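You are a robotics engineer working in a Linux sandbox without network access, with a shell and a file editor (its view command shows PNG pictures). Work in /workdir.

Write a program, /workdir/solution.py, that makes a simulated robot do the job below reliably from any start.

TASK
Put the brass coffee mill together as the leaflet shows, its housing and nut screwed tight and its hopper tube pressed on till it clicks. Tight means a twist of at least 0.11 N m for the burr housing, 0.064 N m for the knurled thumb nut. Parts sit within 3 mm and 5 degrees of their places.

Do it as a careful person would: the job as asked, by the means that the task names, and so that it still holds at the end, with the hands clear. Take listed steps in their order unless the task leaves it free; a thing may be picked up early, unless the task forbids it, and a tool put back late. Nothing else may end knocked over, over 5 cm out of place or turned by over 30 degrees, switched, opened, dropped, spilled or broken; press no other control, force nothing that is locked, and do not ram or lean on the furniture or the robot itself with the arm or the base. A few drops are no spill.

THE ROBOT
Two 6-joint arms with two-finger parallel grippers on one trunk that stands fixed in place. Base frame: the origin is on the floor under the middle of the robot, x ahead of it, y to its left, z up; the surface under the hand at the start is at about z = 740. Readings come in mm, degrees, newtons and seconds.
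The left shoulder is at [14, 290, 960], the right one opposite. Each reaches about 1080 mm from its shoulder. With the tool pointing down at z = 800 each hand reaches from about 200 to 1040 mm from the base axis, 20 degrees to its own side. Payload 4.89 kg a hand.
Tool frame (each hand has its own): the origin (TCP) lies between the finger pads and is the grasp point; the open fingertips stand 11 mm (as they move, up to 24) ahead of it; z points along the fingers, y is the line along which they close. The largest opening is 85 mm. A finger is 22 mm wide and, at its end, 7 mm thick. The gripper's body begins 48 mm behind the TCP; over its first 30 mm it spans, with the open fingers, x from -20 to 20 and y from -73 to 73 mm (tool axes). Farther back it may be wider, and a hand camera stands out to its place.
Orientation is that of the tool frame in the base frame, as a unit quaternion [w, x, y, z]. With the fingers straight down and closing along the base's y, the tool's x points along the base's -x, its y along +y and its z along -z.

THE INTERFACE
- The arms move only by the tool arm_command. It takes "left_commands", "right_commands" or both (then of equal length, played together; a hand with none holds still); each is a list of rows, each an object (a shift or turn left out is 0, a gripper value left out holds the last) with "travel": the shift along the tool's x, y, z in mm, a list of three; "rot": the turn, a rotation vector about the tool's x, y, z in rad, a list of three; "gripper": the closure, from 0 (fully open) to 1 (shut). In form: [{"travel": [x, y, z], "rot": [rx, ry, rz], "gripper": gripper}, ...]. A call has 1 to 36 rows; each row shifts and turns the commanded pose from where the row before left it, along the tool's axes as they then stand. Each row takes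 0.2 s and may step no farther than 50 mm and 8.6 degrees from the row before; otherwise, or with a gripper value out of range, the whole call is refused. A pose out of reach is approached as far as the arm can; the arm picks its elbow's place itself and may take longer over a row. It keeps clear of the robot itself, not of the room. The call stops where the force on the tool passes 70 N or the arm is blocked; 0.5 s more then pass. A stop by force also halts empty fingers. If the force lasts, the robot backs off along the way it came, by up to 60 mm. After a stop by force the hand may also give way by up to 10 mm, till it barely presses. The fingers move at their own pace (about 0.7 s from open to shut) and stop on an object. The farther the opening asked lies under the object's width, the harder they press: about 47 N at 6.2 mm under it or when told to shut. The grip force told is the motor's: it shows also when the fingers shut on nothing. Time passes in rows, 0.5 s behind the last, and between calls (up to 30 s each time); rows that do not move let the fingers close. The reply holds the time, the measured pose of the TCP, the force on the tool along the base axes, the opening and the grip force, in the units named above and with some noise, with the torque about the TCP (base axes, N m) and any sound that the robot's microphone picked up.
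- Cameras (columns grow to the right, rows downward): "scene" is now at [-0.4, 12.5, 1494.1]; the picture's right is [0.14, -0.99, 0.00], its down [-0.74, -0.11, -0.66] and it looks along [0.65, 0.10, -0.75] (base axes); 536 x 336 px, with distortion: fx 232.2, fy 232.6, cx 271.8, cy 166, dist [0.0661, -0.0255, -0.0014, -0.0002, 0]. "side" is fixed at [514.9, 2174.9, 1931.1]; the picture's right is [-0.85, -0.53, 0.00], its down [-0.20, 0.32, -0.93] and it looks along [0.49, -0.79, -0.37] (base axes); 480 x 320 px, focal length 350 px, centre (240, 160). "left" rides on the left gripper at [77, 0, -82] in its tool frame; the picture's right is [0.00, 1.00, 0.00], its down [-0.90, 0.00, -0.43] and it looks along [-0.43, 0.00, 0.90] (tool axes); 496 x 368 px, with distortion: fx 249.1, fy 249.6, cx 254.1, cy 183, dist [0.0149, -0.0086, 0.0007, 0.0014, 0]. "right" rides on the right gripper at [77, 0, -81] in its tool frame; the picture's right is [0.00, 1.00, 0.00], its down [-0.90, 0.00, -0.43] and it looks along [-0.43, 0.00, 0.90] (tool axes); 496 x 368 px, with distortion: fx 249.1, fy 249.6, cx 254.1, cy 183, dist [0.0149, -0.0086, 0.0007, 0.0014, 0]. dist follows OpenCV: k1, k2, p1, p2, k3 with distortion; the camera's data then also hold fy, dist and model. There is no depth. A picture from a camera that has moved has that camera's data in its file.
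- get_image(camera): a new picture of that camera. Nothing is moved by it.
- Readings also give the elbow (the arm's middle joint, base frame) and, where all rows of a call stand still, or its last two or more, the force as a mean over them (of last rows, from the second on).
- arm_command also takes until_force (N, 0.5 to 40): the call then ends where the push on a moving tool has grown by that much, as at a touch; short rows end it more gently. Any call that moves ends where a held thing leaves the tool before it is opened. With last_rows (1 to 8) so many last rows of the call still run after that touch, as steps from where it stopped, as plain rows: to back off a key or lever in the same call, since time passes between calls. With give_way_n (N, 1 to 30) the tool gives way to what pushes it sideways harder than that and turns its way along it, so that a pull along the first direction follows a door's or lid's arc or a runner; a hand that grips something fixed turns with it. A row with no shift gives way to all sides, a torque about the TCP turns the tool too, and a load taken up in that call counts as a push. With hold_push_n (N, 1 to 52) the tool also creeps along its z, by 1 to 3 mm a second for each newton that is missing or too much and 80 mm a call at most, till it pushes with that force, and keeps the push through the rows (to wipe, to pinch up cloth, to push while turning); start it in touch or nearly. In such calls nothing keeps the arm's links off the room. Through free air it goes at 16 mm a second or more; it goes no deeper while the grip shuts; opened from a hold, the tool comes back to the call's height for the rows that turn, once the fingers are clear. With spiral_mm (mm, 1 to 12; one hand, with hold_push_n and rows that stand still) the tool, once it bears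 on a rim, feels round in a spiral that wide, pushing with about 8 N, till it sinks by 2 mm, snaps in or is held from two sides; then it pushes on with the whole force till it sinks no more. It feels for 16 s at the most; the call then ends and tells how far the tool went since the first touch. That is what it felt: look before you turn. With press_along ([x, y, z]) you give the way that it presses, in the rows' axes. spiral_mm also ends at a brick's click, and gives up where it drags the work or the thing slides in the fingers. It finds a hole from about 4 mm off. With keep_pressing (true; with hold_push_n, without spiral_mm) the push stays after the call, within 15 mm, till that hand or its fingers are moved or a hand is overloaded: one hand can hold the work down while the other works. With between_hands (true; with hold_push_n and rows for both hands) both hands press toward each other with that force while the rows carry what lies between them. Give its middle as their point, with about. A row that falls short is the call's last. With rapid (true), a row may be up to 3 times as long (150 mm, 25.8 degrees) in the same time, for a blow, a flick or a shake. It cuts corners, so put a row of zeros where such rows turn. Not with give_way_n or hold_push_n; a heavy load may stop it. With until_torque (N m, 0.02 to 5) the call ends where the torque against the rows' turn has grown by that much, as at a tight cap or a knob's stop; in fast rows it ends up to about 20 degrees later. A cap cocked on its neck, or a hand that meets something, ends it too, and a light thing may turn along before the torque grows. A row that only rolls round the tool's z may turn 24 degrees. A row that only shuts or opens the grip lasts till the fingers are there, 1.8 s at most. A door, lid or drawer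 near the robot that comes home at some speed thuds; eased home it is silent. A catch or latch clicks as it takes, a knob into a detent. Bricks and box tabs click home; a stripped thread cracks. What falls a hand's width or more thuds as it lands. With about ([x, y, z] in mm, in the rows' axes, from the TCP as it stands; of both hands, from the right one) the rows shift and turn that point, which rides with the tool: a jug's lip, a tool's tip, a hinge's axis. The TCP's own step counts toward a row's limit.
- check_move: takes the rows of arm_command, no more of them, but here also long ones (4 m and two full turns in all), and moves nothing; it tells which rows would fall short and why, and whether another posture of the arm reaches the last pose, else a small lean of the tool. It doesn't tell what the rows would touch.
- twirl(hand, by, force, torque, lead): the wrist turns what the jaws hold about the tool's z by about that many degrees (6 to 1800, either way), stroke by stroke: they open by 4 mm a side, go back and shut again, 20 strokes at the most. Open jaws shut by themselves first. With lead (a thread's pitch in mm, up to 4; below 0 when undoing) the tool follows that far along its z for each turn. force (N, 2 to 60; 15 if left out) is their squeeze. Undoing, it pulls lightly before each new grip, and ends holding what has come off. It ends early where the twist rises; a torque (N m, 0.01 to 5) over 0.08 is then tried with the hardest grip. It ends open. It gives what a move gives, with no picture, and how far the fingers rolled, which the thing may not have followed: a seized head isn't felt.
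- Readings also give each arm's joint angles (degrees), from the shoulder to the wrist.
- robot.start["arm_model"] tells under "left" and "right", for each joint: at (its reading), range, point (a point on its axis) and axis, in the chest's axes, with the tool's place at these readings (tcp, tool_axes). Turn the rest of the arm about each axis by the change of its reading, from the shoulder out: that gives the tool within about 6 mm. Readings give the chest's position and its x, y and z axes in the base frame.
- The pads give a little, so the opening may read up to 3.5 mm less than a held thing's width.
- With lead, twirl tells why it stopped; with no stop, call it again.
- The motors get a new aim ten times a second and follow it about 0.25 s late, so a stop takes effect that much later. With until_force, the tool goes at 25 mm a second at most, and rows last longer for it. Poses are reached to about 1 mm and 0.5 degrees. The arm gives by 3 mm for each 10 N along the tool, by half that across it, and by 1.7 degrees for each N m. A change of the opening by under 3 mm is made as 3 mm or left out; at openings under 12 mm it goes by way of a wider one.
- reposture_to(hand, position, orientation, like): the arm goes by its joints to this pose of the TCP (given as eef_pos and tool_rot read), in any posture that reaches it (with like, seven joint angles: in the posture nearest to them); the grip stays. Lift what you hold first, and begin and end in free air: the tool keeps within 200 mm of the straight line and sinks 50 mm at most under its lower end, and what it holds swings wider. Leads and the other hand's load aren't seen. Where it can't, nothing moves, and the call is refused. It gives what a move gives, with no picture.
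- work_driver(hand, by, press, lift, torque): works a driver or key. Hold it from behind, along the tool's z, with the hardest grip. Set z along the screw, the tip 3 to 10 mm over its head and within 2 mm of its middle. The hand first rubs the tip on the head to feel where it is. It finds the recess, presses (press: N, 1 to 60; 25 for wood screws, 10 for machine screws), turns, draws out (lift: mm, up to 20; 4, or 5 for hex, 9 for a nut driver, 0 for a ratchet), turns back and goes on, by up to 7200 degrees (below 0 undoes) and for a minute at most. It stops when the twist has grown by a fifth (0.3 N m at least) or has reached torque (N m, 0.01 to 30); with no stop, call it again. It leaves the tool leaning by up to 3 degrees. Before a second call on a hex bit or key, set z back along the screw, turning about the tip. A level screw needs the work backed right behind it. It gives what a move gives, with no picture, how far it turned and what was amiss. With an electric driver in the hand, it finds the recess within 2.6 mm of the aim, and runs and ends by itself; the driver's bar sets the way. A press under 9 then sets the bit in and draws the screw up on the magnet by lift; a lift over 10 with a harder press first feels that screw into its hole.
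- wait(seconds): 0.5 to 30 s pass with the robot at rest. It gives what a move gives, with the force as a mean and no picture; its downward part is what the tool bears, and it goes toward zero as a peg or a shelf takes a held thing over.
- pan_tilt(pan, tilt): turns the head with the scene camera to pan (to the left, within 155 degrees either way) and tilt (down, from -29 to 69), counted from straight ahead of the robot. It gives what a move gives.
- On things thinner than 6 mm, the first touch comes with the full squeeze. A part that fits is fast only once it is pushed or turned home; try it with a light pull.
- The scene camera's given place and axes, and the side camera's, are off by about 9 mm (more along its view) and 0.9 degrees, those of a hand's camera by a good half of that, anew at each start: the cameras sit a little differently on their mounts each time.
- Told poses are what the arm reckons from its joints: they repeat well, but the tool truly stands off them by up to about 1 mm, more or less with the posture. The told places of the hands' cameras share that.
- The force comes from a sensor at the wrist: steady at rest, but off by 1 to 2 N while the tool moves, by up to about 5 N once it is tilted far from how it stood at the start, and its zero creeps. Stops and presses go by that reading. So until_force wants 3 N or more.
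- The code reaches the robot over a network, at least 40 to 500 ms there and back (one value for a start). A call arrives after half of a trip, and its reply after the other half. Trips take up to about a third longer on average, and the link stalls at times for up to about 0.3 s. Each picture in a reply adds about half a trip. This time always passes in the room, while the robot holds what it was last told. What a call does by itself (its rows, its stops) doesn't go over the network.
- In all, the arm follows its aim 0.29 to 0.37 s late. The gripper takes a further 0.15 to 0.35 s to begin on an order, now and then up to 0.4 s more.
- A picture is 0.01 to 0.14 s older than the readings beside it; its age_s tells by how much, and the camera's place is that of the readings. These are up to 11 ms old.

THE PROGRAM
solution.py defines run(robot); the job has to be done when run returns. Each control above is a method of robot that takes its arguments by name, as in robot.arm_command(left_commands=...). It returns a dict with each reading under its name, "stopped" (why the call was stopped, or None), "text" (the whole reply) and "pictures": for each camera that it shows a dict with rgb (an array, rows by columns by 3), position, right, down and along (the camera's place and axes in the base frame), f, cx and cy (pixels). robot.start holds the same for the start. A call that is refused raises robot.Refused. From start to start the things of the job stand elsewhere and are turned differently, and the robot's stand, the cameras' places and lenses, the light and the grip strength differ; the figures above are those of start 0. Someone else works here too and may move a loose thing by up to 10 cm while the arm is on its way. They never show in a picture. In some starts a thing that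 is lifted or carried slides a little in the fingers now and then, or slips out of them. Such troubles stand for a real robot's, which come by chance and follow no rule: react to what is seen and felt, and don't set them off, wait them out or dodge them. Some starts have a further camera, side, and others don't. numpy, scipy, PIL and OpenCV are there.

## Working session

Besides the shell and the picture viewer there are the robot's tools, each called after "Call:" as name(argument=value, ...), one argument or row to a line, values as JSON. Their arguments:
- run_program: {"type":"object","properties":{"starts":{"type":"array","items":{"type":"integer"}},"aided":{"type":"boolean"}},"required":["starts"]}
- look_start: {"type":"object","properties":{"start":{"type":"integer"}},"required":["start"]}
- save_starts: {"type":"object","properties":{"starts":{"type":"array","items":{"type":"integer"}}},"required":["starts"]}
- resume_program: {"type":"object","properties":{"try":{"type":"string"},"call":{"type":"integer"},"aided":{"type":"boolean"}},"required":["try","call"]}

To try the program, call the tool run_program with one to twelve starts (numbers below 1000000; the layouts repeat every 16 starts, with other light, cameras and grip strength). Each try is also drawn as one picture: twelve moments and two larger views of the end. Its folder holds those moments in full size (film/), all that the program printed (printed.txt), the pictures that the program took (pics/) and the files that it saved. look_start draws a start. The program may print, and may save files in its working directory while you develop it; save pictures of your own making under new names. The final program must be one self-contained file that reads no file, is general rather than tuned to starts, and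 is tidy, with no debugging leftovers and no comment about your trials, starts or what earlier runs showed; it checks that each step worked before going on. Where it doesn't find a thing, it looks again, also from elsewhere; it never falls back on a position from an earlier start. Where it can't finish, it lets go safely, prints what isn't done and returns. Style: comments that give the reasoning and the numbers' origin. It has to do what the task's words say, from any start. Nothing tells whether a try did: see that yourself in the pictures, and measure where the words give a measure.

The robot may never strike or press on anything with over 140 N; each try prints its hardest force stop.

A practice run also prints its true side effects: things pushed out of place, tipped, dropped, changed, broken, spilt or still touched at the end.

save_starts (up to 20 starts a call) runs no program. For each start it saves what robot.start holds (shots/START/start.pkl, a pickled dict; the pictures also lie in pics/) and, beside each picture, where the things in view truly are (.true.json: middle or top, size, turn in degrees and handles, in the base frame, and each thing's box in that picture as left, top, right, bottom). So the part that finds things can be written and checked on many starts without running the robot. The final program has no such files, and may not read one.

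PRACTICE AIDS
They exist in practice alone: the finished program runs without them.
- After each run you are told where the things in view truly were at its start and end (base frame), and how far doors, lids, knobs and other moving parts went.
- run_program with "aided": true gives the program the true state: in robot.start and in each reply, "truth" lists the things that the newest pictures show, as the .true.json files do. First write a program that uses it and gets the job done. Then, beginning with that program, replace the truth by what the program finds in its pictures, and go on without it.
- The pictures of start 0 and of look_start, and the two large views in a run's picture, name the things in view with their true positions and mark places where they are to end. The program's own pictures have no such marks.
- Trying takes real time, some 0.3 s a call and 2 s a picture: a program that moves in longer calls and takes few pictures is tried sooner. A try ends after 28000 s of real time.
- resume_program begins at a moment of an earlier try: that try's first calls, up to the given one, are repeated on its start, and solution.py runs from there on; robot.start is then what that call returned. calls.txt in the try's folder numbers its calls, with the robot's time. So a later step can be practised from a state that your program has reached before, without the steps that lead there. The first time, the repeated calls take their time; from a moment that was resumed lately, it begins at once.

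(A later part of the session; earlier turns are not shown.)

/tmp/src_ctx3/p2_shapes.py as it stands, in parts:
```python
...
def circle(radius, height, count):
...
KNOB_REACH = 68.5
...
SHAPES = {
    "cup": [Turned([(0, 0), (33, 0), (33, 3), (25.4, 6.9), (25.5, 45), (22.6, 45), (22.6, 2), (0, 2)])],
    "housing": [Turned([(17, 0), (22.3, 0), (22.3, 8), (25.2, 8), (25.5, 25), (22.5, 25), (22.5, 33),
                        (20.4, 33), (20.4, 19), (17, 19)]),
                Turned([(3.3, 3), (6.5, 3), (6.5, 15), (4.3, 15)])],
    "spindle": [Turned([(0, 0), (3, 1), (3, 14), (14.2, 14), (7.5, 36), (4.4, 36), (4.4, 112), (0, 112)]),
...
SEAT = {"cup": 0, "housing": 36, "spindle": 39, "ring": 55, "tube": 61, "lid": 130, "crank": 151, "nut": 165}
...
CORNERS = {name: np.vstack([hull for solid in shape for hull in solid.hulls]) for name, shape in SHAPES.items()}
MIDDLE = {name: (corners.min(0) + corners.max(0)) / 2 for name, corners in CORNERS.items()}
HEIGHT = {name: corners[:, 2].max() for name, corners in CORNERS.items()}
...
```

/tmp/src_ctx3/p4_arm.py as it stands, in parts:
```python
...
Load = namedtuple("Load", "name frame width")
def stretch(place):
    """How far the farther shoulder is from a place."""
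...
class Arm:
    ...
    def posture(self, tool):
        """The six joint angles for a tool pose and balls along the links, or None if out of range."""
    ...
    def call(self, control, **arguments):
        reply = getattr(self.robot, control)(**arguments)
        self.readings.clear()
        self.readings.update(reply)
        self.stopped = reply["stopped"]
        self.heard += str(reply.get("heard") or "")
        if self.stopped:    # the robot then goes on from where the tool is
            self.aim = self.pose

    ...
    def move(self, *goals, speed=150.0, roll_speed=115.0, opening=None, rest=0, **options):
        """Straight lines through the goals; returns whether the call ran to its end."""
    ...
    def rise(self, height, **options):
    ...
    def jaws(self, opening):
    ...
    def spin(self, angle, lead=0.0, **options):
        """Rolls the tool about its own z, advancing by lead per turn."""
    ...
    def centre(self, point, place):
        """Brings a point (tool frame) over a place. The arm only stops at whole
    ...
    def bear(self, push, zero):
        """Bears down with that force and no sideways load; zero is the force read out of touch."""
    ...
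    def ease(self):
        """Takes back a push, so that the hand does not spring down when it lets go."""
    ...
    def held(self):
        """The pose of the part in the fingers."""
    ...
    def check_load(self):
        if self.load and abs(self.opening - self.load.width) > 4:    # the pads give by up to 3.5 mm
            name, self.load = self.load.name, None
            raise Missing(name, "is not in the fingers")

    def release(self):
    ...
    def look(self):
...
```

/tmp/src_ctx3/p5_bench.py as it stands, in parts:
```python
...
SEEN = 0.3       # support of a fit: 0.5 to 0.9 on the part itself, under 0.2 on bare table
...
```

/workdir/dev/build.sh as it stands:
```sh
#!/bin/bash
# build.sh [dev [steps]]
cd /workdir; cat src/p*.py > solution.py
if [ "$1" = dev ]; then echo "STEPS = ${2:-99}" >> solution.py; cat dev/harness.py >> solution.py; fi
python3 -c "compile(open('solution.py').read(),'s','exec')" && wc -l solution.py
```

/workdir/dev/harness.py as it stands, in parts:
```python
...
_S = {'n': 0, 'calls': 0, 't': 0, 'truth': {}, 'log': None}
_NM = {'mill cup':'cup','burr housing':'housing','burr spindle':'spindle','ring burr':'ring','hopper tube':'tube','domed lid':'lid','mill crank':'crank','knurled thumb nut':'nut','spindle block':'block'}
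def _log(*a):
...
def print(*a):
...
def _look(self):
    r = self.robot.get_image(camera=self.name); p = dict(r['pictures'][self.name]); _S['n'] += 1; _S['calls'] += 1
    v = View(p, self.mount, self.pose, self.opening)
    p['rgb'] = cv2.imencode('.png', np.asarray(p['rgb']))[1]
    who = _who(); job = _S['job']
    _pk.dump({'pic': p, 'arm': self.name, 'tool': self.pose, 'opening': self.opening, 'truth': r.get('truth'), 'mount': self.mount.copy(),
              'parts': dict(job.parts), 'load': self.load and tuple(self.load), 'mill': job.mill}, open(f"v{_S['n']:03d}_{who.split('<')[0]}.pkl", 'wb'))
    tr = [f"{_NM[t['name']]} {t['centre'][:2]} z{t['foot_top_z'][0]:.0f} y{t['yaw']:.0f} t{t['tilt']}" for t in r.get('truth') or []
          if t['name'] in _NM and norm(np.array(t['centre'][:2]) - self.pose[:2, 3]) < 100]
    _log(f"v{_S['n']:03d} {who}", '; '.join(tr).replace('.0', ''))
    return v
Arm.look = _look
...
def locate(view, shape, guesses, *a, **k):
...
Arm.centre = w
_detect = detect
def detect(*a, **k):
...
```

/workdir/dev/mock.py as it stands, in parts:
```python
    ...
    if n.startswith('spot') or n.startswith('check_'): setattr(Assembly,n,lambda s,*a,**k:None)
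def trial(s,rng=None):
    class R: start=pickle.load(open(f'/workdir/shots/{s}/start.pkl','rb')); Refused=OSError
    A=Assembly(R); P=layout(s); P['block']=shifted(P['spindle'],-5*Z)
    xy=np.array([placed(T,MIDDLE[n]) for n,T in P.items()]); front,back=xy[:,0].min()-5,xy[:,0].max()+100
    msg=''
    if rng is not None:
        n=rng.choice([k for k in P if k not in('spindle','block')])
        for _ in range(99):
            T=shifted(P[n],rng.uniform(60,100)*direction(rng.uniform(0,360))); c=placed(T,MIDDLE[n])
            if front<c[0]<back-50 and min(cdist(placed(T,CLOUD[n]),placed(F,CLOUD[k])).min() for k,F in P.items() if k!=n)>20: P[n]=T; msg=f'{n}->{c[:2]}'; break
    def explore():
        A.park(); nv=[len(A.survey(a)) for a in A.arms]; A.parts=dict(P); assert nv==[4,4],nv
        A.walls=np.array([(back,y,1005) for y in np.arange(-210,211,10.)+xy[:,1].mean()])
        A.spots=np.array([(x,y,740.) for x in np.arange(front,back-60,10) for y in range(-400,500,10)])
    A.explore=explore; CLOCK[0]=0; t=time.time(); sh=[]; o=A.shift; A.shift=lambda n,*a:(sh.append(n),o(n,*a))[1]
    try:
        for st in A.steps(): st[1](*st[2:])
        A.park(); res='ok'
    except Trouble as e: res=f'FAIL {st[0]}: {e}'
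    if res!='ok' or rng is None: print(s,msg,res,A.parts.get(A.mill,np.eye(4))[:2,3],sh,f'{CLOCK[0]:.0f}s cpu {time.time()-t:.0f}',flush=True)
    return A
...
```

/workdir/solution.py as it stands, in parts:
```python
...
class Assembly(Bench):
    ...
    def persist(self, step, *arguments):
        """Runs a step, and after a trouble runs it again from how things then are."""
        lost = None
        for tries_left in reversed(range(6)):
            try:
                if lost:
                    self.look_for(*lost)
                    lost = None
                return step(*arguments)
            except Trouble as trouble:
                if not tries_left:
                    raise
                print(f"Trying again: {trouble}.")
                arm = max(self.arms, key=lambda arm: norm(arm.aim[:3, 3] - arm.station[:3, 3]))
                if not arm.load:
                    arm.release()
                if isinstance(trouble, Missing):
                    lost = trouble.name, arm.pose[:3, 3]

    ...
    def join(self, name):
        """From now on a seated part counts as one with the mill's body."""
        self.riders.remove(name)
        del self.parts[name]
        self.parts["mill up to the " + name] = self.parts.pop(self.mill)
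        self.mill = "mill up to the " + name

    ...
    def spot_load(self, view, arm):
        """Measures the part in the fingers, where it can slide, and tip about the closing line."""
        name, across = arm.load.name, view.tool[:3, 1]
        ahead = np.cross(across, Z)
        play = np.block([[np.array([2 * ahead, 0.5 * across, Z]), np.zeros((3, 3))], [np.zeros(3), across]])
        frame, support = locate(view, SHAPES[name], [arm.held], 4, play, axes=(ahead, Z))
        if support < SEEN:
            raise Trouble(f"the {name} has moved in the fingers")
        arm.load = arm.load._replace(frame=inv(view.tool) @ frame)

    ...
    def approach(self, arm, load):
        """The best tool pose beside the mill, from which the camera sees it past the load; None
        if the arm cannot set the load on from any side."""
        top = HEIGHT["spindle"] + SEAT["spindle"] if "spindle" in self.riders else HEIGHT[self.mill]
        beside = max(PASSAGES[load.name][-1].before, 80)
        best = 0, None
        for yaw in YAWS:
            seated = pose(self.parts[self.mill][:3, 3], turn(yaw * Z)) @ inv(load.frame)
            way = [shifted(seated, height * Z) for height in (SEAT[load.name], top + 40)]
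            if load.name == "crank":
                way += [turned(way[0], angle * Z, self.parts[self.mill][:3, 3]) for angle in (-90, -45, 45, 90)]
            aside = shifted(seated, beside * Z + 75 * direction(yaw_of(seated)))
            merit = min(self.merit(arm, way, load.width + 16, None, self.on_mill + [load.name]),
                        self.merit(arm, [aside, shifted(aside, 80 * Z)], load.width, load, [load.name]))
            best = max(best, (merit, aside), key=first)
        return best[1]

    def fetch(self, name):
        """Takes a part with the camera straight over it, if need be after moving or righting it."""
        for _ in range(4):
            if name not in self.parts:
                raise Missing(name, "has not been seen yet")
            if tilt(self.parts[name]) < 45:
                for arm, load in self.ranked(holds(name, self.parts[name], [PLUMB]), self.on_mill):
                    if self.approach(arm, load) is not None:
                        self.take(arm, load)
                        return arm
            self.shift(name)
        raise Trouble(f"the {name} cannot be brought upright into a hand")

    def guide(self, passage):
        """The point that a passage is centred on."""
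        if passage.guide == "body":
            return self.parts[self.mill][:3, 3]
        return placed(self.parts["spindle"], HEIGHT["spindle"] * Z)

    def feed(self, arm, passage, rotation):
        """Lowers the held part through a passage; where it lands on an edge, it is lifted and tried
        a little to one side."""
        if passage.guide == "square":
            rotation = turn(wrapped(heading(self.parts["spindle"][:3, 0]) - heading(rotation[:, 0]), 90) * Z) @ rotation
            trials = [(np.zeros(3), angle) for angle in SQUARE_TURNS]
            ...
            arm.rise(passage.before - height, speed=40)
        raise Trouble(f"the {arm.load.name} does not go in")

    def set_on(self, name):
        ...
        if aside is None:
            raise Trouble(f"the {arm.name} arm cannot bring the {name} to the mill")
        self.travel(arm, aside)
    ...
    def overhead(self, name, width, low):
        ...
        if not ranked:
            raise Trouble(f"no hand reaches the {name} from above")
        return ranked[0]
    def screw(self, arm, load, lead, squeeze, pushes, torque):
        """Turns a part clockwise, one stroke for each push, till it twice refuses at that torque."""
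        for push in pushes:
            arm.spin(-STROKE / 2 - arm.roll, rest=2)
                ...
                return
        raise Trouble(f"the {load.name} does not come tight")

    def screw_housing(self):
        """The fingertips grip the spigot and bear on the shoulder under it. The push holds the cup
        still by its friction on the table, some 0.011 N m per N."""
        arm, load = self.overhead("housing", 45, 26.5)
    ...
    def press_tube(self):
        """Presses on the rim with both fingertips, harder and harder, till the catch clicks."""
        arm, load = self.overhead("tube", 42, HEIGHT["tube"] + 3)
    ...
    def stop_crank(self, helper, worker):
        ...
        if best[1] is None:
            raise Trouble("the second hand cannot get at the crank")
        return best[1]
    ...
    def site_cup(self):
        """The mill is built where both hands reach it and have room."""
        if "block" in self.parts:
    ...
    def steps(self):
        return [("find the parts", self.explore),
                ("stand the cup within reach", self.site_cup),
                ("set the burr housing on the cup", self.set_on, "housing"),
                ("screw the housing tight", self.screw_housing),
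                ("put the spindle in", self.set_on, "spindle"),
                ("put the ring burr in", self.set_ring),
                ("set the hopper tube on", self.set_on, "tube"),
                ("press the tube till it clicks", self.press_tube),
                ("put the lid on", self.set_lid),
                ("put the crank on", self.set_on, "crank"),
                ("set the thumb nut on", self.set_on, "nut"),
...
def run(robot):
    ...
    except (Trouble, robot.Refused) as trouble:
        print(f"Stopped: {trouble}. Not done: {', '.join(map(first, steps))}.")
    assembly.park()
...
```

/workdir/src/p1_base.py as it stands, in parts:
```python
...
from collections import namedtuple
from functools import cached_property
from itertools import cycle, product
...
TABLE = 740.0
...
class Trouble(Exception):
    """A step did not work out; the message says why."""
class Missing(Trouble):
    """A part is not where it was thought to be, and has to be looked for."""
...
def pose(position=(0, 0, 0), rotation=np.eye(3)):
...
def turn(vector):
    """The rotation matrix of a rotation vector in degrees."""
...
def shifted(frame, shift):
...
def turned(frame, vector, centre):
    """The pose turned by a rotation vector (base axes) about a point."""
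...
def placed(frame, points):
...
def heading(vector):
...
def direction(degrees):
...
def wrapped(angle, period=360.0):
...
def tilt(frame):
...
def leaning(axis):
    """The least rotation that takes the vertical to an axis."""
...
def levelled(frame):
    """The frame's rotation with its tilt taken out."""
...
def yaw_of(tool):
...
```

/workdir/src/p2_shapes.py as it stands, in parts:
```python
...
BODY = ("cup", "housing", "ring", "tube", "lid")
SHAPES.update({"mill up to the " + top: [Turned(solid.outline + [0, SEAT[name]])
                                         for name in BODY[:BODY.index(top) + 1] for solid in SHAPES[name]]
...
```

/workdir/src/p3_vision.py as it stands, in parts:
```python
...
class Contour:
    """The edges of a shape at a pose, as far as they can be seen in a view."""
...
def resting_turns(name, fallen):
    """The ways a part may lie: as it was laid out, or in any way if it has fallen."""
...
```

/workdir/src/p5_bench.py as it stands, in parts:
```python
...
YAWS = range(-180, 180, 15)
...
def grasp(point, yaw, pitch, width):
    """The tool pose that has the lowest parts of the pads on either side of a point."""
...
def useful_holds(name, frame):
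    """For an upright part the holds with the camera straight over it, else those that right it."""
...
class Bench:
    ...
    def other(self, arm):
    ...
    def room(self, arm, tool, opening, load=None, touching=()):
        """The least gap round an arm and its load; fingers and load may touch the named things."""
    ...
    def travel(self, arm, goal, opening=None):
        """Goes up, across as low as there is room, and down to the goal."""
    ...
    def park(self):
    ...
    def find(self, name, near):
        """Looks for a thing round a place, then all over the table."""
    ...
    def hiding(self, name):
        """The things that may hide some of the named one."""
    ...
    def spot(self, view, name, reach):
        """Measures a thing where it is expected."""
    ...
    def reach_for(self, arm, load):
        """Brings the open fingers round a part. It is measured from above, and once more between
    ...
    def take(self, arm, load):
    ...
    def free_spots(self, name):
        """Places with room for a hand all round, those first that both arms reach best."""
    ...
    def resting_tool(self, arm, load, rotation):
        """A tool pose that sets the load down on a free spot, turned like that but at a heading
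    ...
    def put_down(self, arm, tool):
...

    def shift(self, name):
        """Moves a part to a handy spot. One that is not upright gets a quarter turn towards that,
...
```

```bash
cd /workdir && cat > src/p6_job.py <<'E'


# ------------------------------------------------------------------------------ the assembly

# The narrow places that each part passes on its way down: what it has to be centred on, the
# height on the part of the opening that meets it, and the heights of the part's underside where
# they meet and where it is through. Housing and nut come to rest on their threads, the tube on
# its catch.
Passage = namedtuple("Passage", "guide level edge past")
PASSAGES = {
    "housing": [Passage("body", 0, 45, 40.5)],
    "spindle": [Passage("body", 0, 52, 39)],
    "ring": [Passage("tip", 0, 177, 150), Passage("body", 0, 69, 55)],
    "tube": [Passage("tip", 60, 116, 87), Passage("body", 0, 80, 63)],
    "lid": [Passage("tip", 15, 161, 142), Passage("body", 0, 136, 130)],
    "crank": [Passage("tip", 0, 175, 167), Passage("square", 0, 162, 151)],
    "nut": [Passage("tip", 0, 175, 171.5)],
}
# Where to try next when a part lands on an edge: rings of places, or turns for the crank's square.
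SIDESTEPS = np.vstack([np.zeros(3), circle(0.6, 0, 6), circle(1.2, 0, 10)])
SQUARE_TURNS = [0] + [sign * angle for angle in range(5, 46, 5) for sign in (1, -1)]
STROKE = 320.0    # of the wrist's 350 degrees


class Assembly(Bench):
    def __init__(self, robot):
        super().__init__(robot)
        self.mill = "cup"    # the name of the shape that the mill's body has so far
        self.square = 0j     # the votes on how the spindle's square is turned, as four times the angle

    @property
    def riders(self):
        """The parts on the mill that are still kept track of by themselves."""
        return [name for name, frame in self.parts.items() if placed(frame, CORNERS[name])[:, 2].min() > TABLE + 25]

    @property
    def on_mill(self):
        return [self.mill] + self.riders

    @property
    def axis(self):
        """The foot of the mill's axis."""
        return np.append(self.parts[self.mill][:2, 3], TABLE)

    # Recovering

    def persist(self, step, *arguments):
        """Runs a step, and after a trouble runs it again from how things then are."""
        trouble = None
        for _ in range(7):
            try:
                if trouble:
                    print(f"Trying again: {trouble}.")
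                    self.recover(trouble)
                return step(*arguments)
            except Trouble as latest:
                trouble = latest
        raise trouble

    def recover(self, trouble):
        arm = max(self.arms, key=lambda arm: norm(arm.aim[:3, 3] - arm.station[:3, 3]))
        near = arm.pose[:3, 3]
        if not arm.load:
            arm.release()
        if any(arm.station is not arm.home for arm in self.arms):
            self.park()
        if not isinstance(trouble, Missing):
            if arm.load and arm.load.name != "spindle":    # for a fresh grip; the spindle would topple
                self.unload(arm)
        elif trouble.name in self.on_mill:
            before = self.axis
            self.find(self.mill, near)
            self.carry_riders(before)
            if trouble.name != self.mill and norm(self.axis - before) < 5:    # so it has fallen off
                self.find(trouble.name, near)
        else:
            self.find(trouble.name, near)

    def carry_riders(self, before):
        for name in self.riders:
            self.parts[name] = shifted(self.parts[name], self.axis - before)

    # Measuring

    def spot_mill(self, view, reach):
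        before = self.axis
        self.parts[self.mill] = pose(before)
        self.spot(view, self.mill, reach)
        self.carry_riders(before)

    def spot_spindle(self, view):
        """Measures how the spindle leans in its bush, till the tube's hub steadies it, and how its
        square is turned. That is faint in one picture, but stays the same, so all close ones vote."""
        if "spindle" not in self.riders:
            return
        frame, others = self.parts["spindle"], self.hiding("spindle")
        reach = 2 if HEIGHT[self.mill] > SEAT["lid"] else 8
        end, support = locate(view, SHAPES["spindle"][2:], [frame], reach, (3, 3, 0, 0, 0, 0), others)
        if support < SEEN:
            return
        foot, tip = self.axis + SEAT["spindle"] * Z, placed(end, HEIGHT["spindle"] * Z)
        if norm(view.pose[:3, 3] - tip) < 150:
            self.square *= 0.8
            for yaw in np.arange(0, 90, 7.5):
                frame = pose(foot, leaning(tip - foot) @ turn(yaw * Z))
                flats = Contour(view, SHAPES["spindle"][1:2], frame, others + [(SHAPES["spindle"], frame)])
                self.square += flats.support()[0] * np.exp(4j * np.radians(yaw))
        self.parts["spindle"] = pose(foot, leaning(tip - foot) @ turn(np.angle(self.square, deg=True) / 4 * Z))

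    def spot_load(self, view, arm):
        """Measures the part in the fingers, where it can slide, and tip about the closing line."""
        name, across = arm.load.name, view.tool[:3, 1]
        ahead = np.cross(across, Z)
        play = np.block([[np.array([2 * ahead, 0.5 * across, Z]), np.zeros((3, 3))], [np.zeros(3), across]])
        frame, support = locate(view, SHAPES[name], [arm.held], 4, play, axes=(ahead, Z))
        if support < SEEN:
            raise Trouble(f"the {name} has moved in the fingers")
        arm.load = arm.load._replace(frame=inv(view.tool) @ frame)

    def proud(self, view, name):
        """How far a part stands over its seat, measured in a slanting view."""
        self.spot_mill(view, 5)
        seated = pose([*self.guide(PASSAGES[name][-1])[:2], TABLE + SEAT[name]])
        lifts = np.arange(-4, 15, 0.5)
        support = Contour(view, SHAPES[name], seated, self.hiding(name)).support(np.outer(lifts, Z))
        if support.max() < SEEN:
            raise Missing(name, "is not on the mill")
        self.parts[name] = shifted(seated, lifts[support.argmax()] * Z)
        return lifts[support.argmax()]

    # Setting a part on the mill

    def approach(self, arm, load):
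        """The best tool pose beside the mill, from which the camera sees it past the load; None
        if the arm cannot set the load on from any side."""
        crank = load.name == "crank"
        best = 0, None
        for yaw in heading(self.parts["spindle"][:3, 0]) + np.arange(0, 360, 90) if crank else YAWS:
            seated = pose(self.axis, turn(yaw * Z)) @ inv(load.frame)
            way = [shifted(seated, height * Z) for height in (SEAT[load.name], self.top() - TABLE + 40)]
            way += [turned(way[0], angle * Z, self.axis) for angle in (-15, 15) if crank]
            # The crank's own arm would hide a mill that is straight behind it.
            aside = shifted(seated, 75 * direction(yaw_of(seated) + 35 * crank) + max(SEAT[load.name], 80) * Z)
            merit = min(self.merit(arm, way, load.width + 16, None, self.on_mill + [load.name]),
                        self.merit(arm, [aside, shifted(aside, 80 * Z)], load.width + 16, load, [load.name]))
            best = max(best, (merit, aside), key=first)
        return best[1]

    def top(self):
        return max(placed(self.parts[name], CORNERS[name])[:, 2].max() for name in self.on_mill)

    def fetch(self, name):
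        """Takes a part with the camera straight over it, if need be after moving or righting it.
        The spindle cannot be stood on the table, so it is righted in the hand."""
        for _ in range(4):
            frame = self.parts[name]
            if tilt(frame) < 45 or name == "spindle":
                for arm, load in self.ranked(useful_holds(name, frame), self.on_mill if name in self.riders else ()):
                    if self.approach(arm, load) is not None:
                        self.take(arm, load)
                        return arm
            self.shift(name)
        raise Trouble(f"the {name} cannot be brought upright into a hand")

    def guide(self, passage):
        """The point that a passage is centred on."""
        return self.axis if passage.guide == "body" else placed(self.parts["spindle"], HEIGHT["spindle"] * Z)

    def feed(self, arm, passage, rotation):
        """Lowers the held part through a passage; where it lands on an edge, it is lifted and tried
        a little to one side."""
        trials = product(SIDESTEPS[:1], SQUARE_TURNS) if passage.guide == "square" else product(SIDESTEPS, [0])
        for step, angle in trials:
            place = self.guide(passage) + step
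            start = pose([*place[:2], TABLE + passage.edge + 3], turn(angle * Z) @ rotation) @ inv(arm.load.frame)
            if not arm.posture(start):
                continue
            arm.move(start, speed=25, until_force=6)
            arm.centre(placed(arm.load.frame, passage.level * Z), place)
            arm.rise(passage.past - passage.edge - 5.5, speed=10, until_force=4)
            arm.check_load()
            height = arm.held[2, 3] - TABLE
            if height < passage.past + 1.8:
                return
            arm.rise(passage.edge + 3 - height, speed=40)
        raise Trouble(f"the {arm.load.name} does not go in")

    def set_on(self, name):
        """Sets a part on the mill and lets go of it; returns the arm and its pose beside the mill."""
        arm = next((arm for arm in self.arms if arm.load), None) or self.fetch(name)
        aside = self.approach(arm, arm.load)
        if aside is None:
            raise Trouble(f"the {arm.name} arm cannot bring the {name} to the mill")
        self.travel(arm, aside)
        # Part and mill are measured in one picture, so what is left of the camera's error drops out.
        view = arm.look()
        self.spot_load(view, arm)
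        self.spot_mill(view, 10)
        self.spot_spindle(view)
        rotation = levelled(arm.held)
        if name == "crank":
            rotation = turn(wrapped(heading(self.parts["spindle"][:3, 0]) - heading(rotation[:, 0]), 90) * Z) @ rotation
        self.travel(arm, pose([*self.guide(PASSAGES[name][0])[:2], self.top() + 6], rotation) @ inv(arm.load.frame))
        if "spindle" in self.riders:    # its tip now shows through the part
            self.spot_spindle(arm.look())
        for passage in PASSAGES[name]:
            self.feed(arm, passage, rotation)
        self.parts[name] = arm.held
        arm.release()
        view = arm.look()
        self.spot(view, name, 8)
        self.spot_spindle(view)
        return arm, aside

    def join(self, name):
        """From now on a seated part counts as one with the mill's body."""
        del self.parts[name]
        self.parts["mill up to the " + name] = self.parts.pop(self.mill)
        self.mill = "mill up to the " + name

    def drop_in(self, name):
        """Ring burr and lid are loose fits."""
        arm, aside = self.set_on(name)
        self.travel(arm, shifted(aside, 30 * Z))
        if self.proud(arm.look(), name) > 2:
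            raise Trouble(f"the {name} has jammed")
        self.join(name)

    # Fastening

    def overhead(self, name, width, low):
        """Sets a part on, if it is not yet; returns the arm that best reaches it from straight
        above, and its hold there."""
        if name not in self.riders:
            self.set_on(name)
        self.parts[name] = frame = pose(self.parts[name][:3, 3])
        tools = [grasp(placed(frame, low * Z), yaw, 0, width) for yaw in YAWS]
        ranked = self.ranked([(tool, Load(name, inv(tool) @ frame, width)) for tool in tools], self.on_mill)
        if not ranked:
            raise Trouble(f"no hand reaches the {name} from above")
        return ranked[0]

    def screw(self, arm, load, lead, squeeze, pushes, torque):
        """Turns a part clockwise, one stroke for each push, till it twice refuses at that torque
        and is seen to be down on its seat."""
        for push in pushes:
            arm.spin(-STROKE / 2 - arm.roll, rest=2)
            zero = arm.force
            arm.jaws(load.width - squeeze)
            arm.bear(push, zero)
            tight = not arm.spin(STROKE - 20, lead, until_torque=torque)
            if tight:
                arm.bear(push, zero)
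                tight = not arm.spin(20, roll_speed=10, until_torque=torque)
            arm.ease()
            arm.jaws(load.width + 16)
            if tight and self.proud(arm.look(), load.name) < 2:
                return
        raise Trouble(f"the {load.name} does not come tight")

    def fit_housing(self):
        """The fingertips grip the spigot and bear on the shoulder under it. The push holds the cup
        still by its friction on the table, some 0.011 N m per N."""
        arm, load = self.overhead("housing", 45, 26.5)
        self.reach_for(arm, load)
        self.screw(arm, load, 2.0, 8, (12, 22, 22, 28, 34, 40), 0.16)
        self.join("housing")

    def fit_tube(self):
        """Presses on the rim with both fingertips, harder and harder, till the catch clicks."""
        arm, load = self.overhead("tube", 42, HEIGHT["tube"] + 3)
        self.travel(arm, shifted(self.parts["tube"] @ inv(load.frame), 20 * Z), load.width)
        self.spot(arm.look(), "tube", 6)
        arm.move(self.parts["tube"] @ inv(load.frame), rest=2)
        zero = arm.force
        for push in range(12, 61, 8):
            arm.bear(push, zero)
            clicked = any("snap" in each.heard for each in self.arms)
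            if clicked:
                break
        arm.ease()
        arm.rise(15)
        if not clicked or self.proud(arm.look(), "tube") > 2:
            raise Trouble("the tube does not click home")
        self.join("tube")

    def crank_stop(self, helper):
        """A pose for the helper's shut fingers just ahead of the knob, so that the spindle cannot
        turn along with the nut."""
        best = 0, None
        for ahead, pitch in product(range(25, 330, 10), (70, 60)):
            bearing = heading(self.parts["crank"][:3, 0]) - ahead
            tool = grasp(self.axis + (KNOB_REACH - 8) * direction(bearing) + (SEAT["crank"] + 4) * Z, bearing + 180, pitch, 0)
            merit = self.merit(helper, [tool, shifted(tool, 60 * Z)], 0, None, ["crank"])
            best = max(best, (merit * (1 - ahead / 1000), tool), key=first)
        if best[1] is None:
            raise Trouble("the second hand cannot get at the crank")
        return best[1]

    def fit_nut(self):
        arm, load = self.overhead("nut", 19, 3)
        helper = self.other(arm)
        arm.station = self.parts["nut"] @ inv(load.frame)
        post = self.crank_stop(helper)
        arm.station = arm.home
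        self.travel(helper, shifted(post, 45 * Z), 0)
        helper.move(post, speed=25, until_force=5)
        helper.station = post
        self.reach_for(arm, load)
        self.screw(arm, load, 1.0, 2.5, [6] * 12, 0.11)

    def site_cup(self):
        """The mill is built where both hands reach it and have room."""
        while tilt(self.parts["cup"]) > 45:
            self.shift("cup")
        if stretch(self.axis) > 830 or cdist([self.axis], self.free_spots("cup")).min() > 8:
            self.shift("cup")

    def steps(self):
        return [("find the parts", self.explore),
                ("stand the cup within reach", self.site_cup),
                ("screw the burr housing into the cup", self.fit_housing),
                ("put the spindle in", self.set_on, "spindle"),
                ("put the ring burr in", self.drop_in, "ring"),
                ("press the hopper tube on", self.fit_tube),
                ("put the lid on", self.drop_in, "lid"),
                ("put the crank on", self.set_on, "crank"),
                ("screw the thumb nut on", self.fit_nut)]


def run(robot):
    assembly = Assembly(robot)
    steps = assembly.steps()
    try:
        while steps:
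            assembly.persist(*steps[0][1:])
            print("Done:", steps.pop(0)[0])
    except Trouble as trouble:
        print(f"Stopped: {trouble}. Not done: {', '.join(map(first, steps))}.")
    assembly.leave()
E
python3 - <<'E'
def sub(f,a,b):
    s=open(f).read(); assert s.count(a)==1,(f,a,s.count(a)); open(f,'w').write(s.replace(a,b))
B='/workdir/src/p5_bench.py'
sub(B,'''    def shift(self, name):''','''    def unload(self, arm):
        """Puts down what a hand holds: upright, but the spindle on its side."""
        name = arm.load.name
        for rotation in resting_turns(name, False)[::6] if name == "spindle" else [np.eye(3), arm.held[:3, :3]]:
            tool = self.resting_tool(arm, arm.load, rotation)
            if tool is not None:
                return self.put_down(arm, tool)
        raise Trouble(f"there is no room to put the {name} down")

    def leave(self):
        """Empties the hands and takes them clear of the work."""
        for arm in self.arms:
            with suppress(Trouble):
                if arm.load:
                    self.unload(arm)
        try:
            self.park()
        except Trouble:
            for arm in self.arms:
                arm.rise(80, speed=25, until_force=10)

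    def shift(self, name):''')
sub('/workdir/src/p1_base.py','from functools','from contextlib import suppress\nfrom functools')
A='/workdir/src/p4_arm.py'
sub(A,'''        reply = getattr(self.robot, control)(**arguments)
''','''        try:
            reply = getattr(self.robot, control)(**arguments)
        except self.robot.Refused as refusal:
            self.aim = self.pose
            raise Trouble(f"the {self.name} arm refuses a move ({refusal})") from refusal
''')
sub(A,'''abs(self.opening - self.load.width) > 4:    # the pads give by up to 3.5 mm''','''not -3.6 < self.opening - self.load.width < 2:    # the pads give by up to 3.5 mm''')
M='/workdir/dev/mock.py'
sub(M,"def trial(","Assembly.proud=lambda s,v,n:0\ndef trial(")
H='/workdir/dev/harness.py'
sub(H,"_detect = detect","""_proud = Assembly.proud
def w(self, view, name):
    r = _proud(self, view, name); _log('   proud', name, r); return r
Assembly.proud = w
_detect = detect""")
sub(H,"""    _log(f"v{_S['n']:03d} {who}", '; '.join(tr).replace('.0', ''))
""","""    _log(f"v{_S['n']:03d} {who}", '; '.join(tr).replace('.0', ''), f"sq={np.angle(job.square, deg=True) / 4:.0f}")
    for t in r.get('truth') or []:
        if self.load and _NM.get(t['name']) == self.load.name:
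            _log('   inhand', self.load.name, np.array(t['centre']) - placed(self.held, MIDDLE[self.load.name]), 'tilt', t['tilt'])
""")
E
cd /workdir; python3 dev/mock.py 0
```

```text
0  ok [559.86 -10.04] ['cup', 'tube'] 391s cpu 5
1  ok [667.    20.05] ['cup', 'tube'] 368s cpu 5
2  ok [583.   -90.04] ['cup', 'tube', 'tube', 'crank'] 425s cpu 6
3  ok [677.05 -90.  ] ['cup', 'tube'] 372s cpu 4
4  ok [507.01  89.99] ['cup', 'tube', 'tube'] 402s cpu 5
5  ok [ 625. -144.] ['tube', 'tube'] 388s cpu 5
6  ok [647.96 -69.96] ['cup', 'tube'] 395s cpu 5
7  ok [502.27  10.06] ['cup', 'tube'] 383s cpu 6
8  ok [627. 138.] ['tube'] 395s cpu 5
9  ok [510.97  -0.06] ['cup', 'tube'] 370s cpu 6
10  ok [557.84  30.03] ['cup', 'tube'] 369s cpu 6
11  ok [633.8   70.04] ['cup', 'tube', 'tube'] 422s cpu 5
12  ok [558.04  29.99] ['cup', 'tube', 'tube', 'crank'] 403s cpu 6
13  ok [ 533.05 -110.03] ['cup', 'tube'] 404s cpu 6
14  ok [687.95   0.03] ['cup', 'tube', 'tube'] 419s cpu 5
15  ok [594.79 -50.  ] ['cup', 'tube'] 404s cpu 5
```

```bash
cd /workdir && dev/build.sh dev
```

```text
1605 solution.py
```

Call:
run_program(
  starts=[8,5,3,1],
  aided=true,
)

```text
start 8: the program ran to its end; ended at 672 s after 306 calls; force stops 0; side effects: none; picture: runs/030_start8/film.png
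truly, at the start (base frame, mm): mill cup middle [627.0, 138.0, 762.0], turned -147.0 degrees; burr spindle middle [659.0, -31.0, 813.0], turned -117.0 degrees; ring burr middle [528.0, -56.0, 752.0], turned 120.0 degrees; domed lid middle [750.0, 133.0, 750.0], turned 141.0 degrees; mill crank middle [732.0, -210.0, 756.0], turned -124.0 degrees; burr housing middle [704.0, 406.0, 756.0], turned 176.0 degrees; hopper tube middle [601.0, 359.0, 765.0], turned -160.0 degrees; knurled thumb nut middle [821.0, 202.0, 746.0], turned 157.0 degrees; spindle block middle [659.0, -31.0, 749.0], turned -117.0 degrees
truly, at the end (base frame, mm): mill cup middle [627.0, 137.0, 762.0], turned -150.0 degrees; burr spindle middle [627.0, 136.0, 847.0], turned 161.0 degrees; ring burr middle [626.0, 136.0, 807.0], turned 168.0 degrees; domed lid middle [627.0, 136.0, 881.0], turned 59.0 degrees; mill crank middle [616.0, 101.0, 907.0], turned -107.0 degrees; burr housing middle [627.0, 137.0, 793.0], turned -139.0 degrees; hopper tube middle [627.0, 137.0, 839.0], turned -85.0 degrees; knurled thumb nut middle [627.0, 136.0, 912.0], turned 44.0 degrees
t=367 Trying again: the lid is not in the fingers.
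t=477 Trying again: the nut is not where it was.
t=672 end cpu 21 calls 306

start 5: the program ran to its end; ended at 516 s after 244 calls; force stops 0; side effects: none; picture: runs/030_start5/film.png
truly, at the start (base frame, mm): mill cup middle [625.0, -144.0, 762.0], turned -110.0 degrees; burr spindle middle [669.0, 46.0, 813.0], turned -59.0 degrees; ring burr middle [816.0, 193.0, 752.0], turned -101.0 degrees; domed lid middle [589.0, 231.0, 750.0], turned -165.0 degrees; mill crank middle [800.0, 261.0, 756.0], turned -23.0 degrees; burr housing middle [727.0, 165.0, 756.0], turned 114.0 degrees; hopper tube middle [764.0, 345.0, 765.0], turned -15.0 degrees; knurled thumb nut middle [533.0, 43.0, 746.0], turned 12.0 degrees; spindle block middle [668.0, 46.0, 749.0], turned -59.0 degrees; leaflet middle [1003.0, 160.0, 873.0], turned -87.0 degrees
truly, at the end (base frame, mm): mill cup middle [621.0, -143.0, 762.0], turned -110.0 degrees; burr spindle middle [624.0, -145.0, 847.0], turned -15.0 degrees; ring burr middle [816.0, 193.0, 752.0], turned -101.0 degrees; domed lid middle [589.0, 231.0, 750.0], turned -165.0 degrees; mill crank middle [800.0, 261.0, 756.0], turned -23.0 degrees; burr housing middle [621.0, -143.0, 793.0], turned 27.0 degrees; hopper tube middle [764.0, 345.0, 765.0], turned -15.0 degrees; knurled thumb nut middle [533.0, 43.0, 746.0], turned 12.0 degrees
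t=195 Trying again: the spindle is not where it was.
t=251 Trying again: the spindle is nowhere to be seen.
t=302 Trying again: the spindle is nowhere to be seen.
t=353 Trying again: the spindle is nowhere to be seen.
t=405 Trying again: the spindle is nowhere to be seen.
t=458 Trying again: the spindle is nowhere to be seen.
t=508 Stopped: the spindle is nowhere to be seen. Not done: put the spindle in, put the ring burr in, press the hopper tube on, put the lid on, put the crank on, screw the thumb nut on.
t=516 end cpu 25 calls 244

start 3: the program ran to its end; ended at 675 s after 380 calls; force stops 0; side effects: none; picture: runs/030_start3/film.png
truly, at the start (base frame, mm): mill cup middle [815.0, -75.0, 762.0], turned 157.0 degrees; burr spindle middle [957.0, 9.0, 813.0], turned -69.0 degrees; ring burr middle [838.0, 46.0, 752.0], turned 167.0 degrees; domed lid middle [686.0, 90.0, 750.0], turned -143.0 degrees; mill crank middle [905.0, -259.0, 756.0], turned -167.0 degrees; burr housing middle [682.0, 1.0, 756.0], turned 145.0 degrees; hopper tube middle [903.0, 228.0, 765.0], turned 134.0 degrees; knurled thumb nut middle [924.0, 125.0, 746.0], turned 69.0 degrees
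truly, at the end (base frame, mm): mill cup middle [677.0, -92.0, 762.0], turned 150.0 degrees; burr spindle middle [677.0, -92.0, 847.0], turned -94.0 degrees; ring burr middle [677.0, -92.0, 807.0], turned 167.0 degrees; domed lid middle [678.0, -92.0, 881.0], turned -66.0 degrees; mill crank middle [675.0, -129.0, 907.0], turned -94.0 degrees; burr housing middle [677.0, -92.0, 793.0], turned -162.0 degrees; hopper tube middle [677.0, -92.0, 839.0], turned 120.0 degrees; knurled thumb nut middle [894.0, 108.0, 750.0], turned 101.0 degrees
t=50 Trying again: the cup is not where it was.
t=365 Trying again: the lid is not in the fingers.
t=577 Trying again: the nut does not go in.
t=581 Trying again: the nut is not in the fingers.
t=598 Trying again: the nut is not where it was.
t=617 Trying again: the nut is not where it was.
t=638 Trying again: the nut is not in the fingers.
t=660 Trying again: the nut is not in the fingers.
t=668 Stopped: there is no free way for the left arm. Not done: screw the thumb nut on.
t=675 end cpu 25 calls 380

start 1: the program ran to its end; ended at 513 s after 258 calls; force stops 0; side effects: none; picture: runs/030_start1/film.png
truly, at the start (base frame, mm): mill cup middle [830.0, 261.0, 762.0], turned 178.0 degrees; burr spindle middle [807.0, -154.0, 813.0], turned -70.0 degrees; ring burr middle [672.0, -62.0, 752.0], turned 77.0 degrees; domed lid middle [762.0, 68.0, 750.0], turned 72.0 degrees; mill crank middle [789.0, -306.0, 756.0], turned -71.0 degrees; burr housing middle [843.0, -50.0, 756.0], turned -63.0 degrees; hopper tube middle [690.0, 222.0, 765.0], turned 138.0 degrees; knurled thumb nut middle [891.0, 104.0, 746.0], turned -115.0 degrees; spindle block middle [807.0, -154.0, 749.0], turned -70.0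 degrees
truly, at the end (base frame, mm): mill cup middle [599.0, 2.0, 762.0], turned 121.0 degrees; burr spindle middle [599.0, 2.0, 847.0], turned -133.0 degrees; ring burr middle [599.0, 3.0, 813.0], turned 58.0 degrees; domed lid middle [762.0, 68.0, 750.0], turned 72.0 degrees; mill crank middle [789.0, -306.0, 756.0], turned -71.0 degrees; burr housing middle [599.0, 2.0, 793.0], turned -45.0 degrees; hopper tube middle [690.0, 222.0, 765.0], turned 138.0 degrees; knurled thumb nut middle [891.0, 104.0, 746.0], turned -115.0 degrees
t=262 Trying again: the ring is not in the fingers.
t=305 Trying again: the ring is nowhere to be seen.
t=344 Trying again: the ring is nowhere to be seen.
t=385 Trying again: the ring is nowhere to be seen.
t=425 Trying again: the ring is nowhere to be seen.
t=465 Trying again: the ring is nowhere to be seen.
t=505 Stopped: the ring is nowhere to be seen. Not done: put the ring burr in, press the hopper tube on, put the lid on, put the crank on, screw the thumb nut on.
t=513 end cpu 21 calls 258
```

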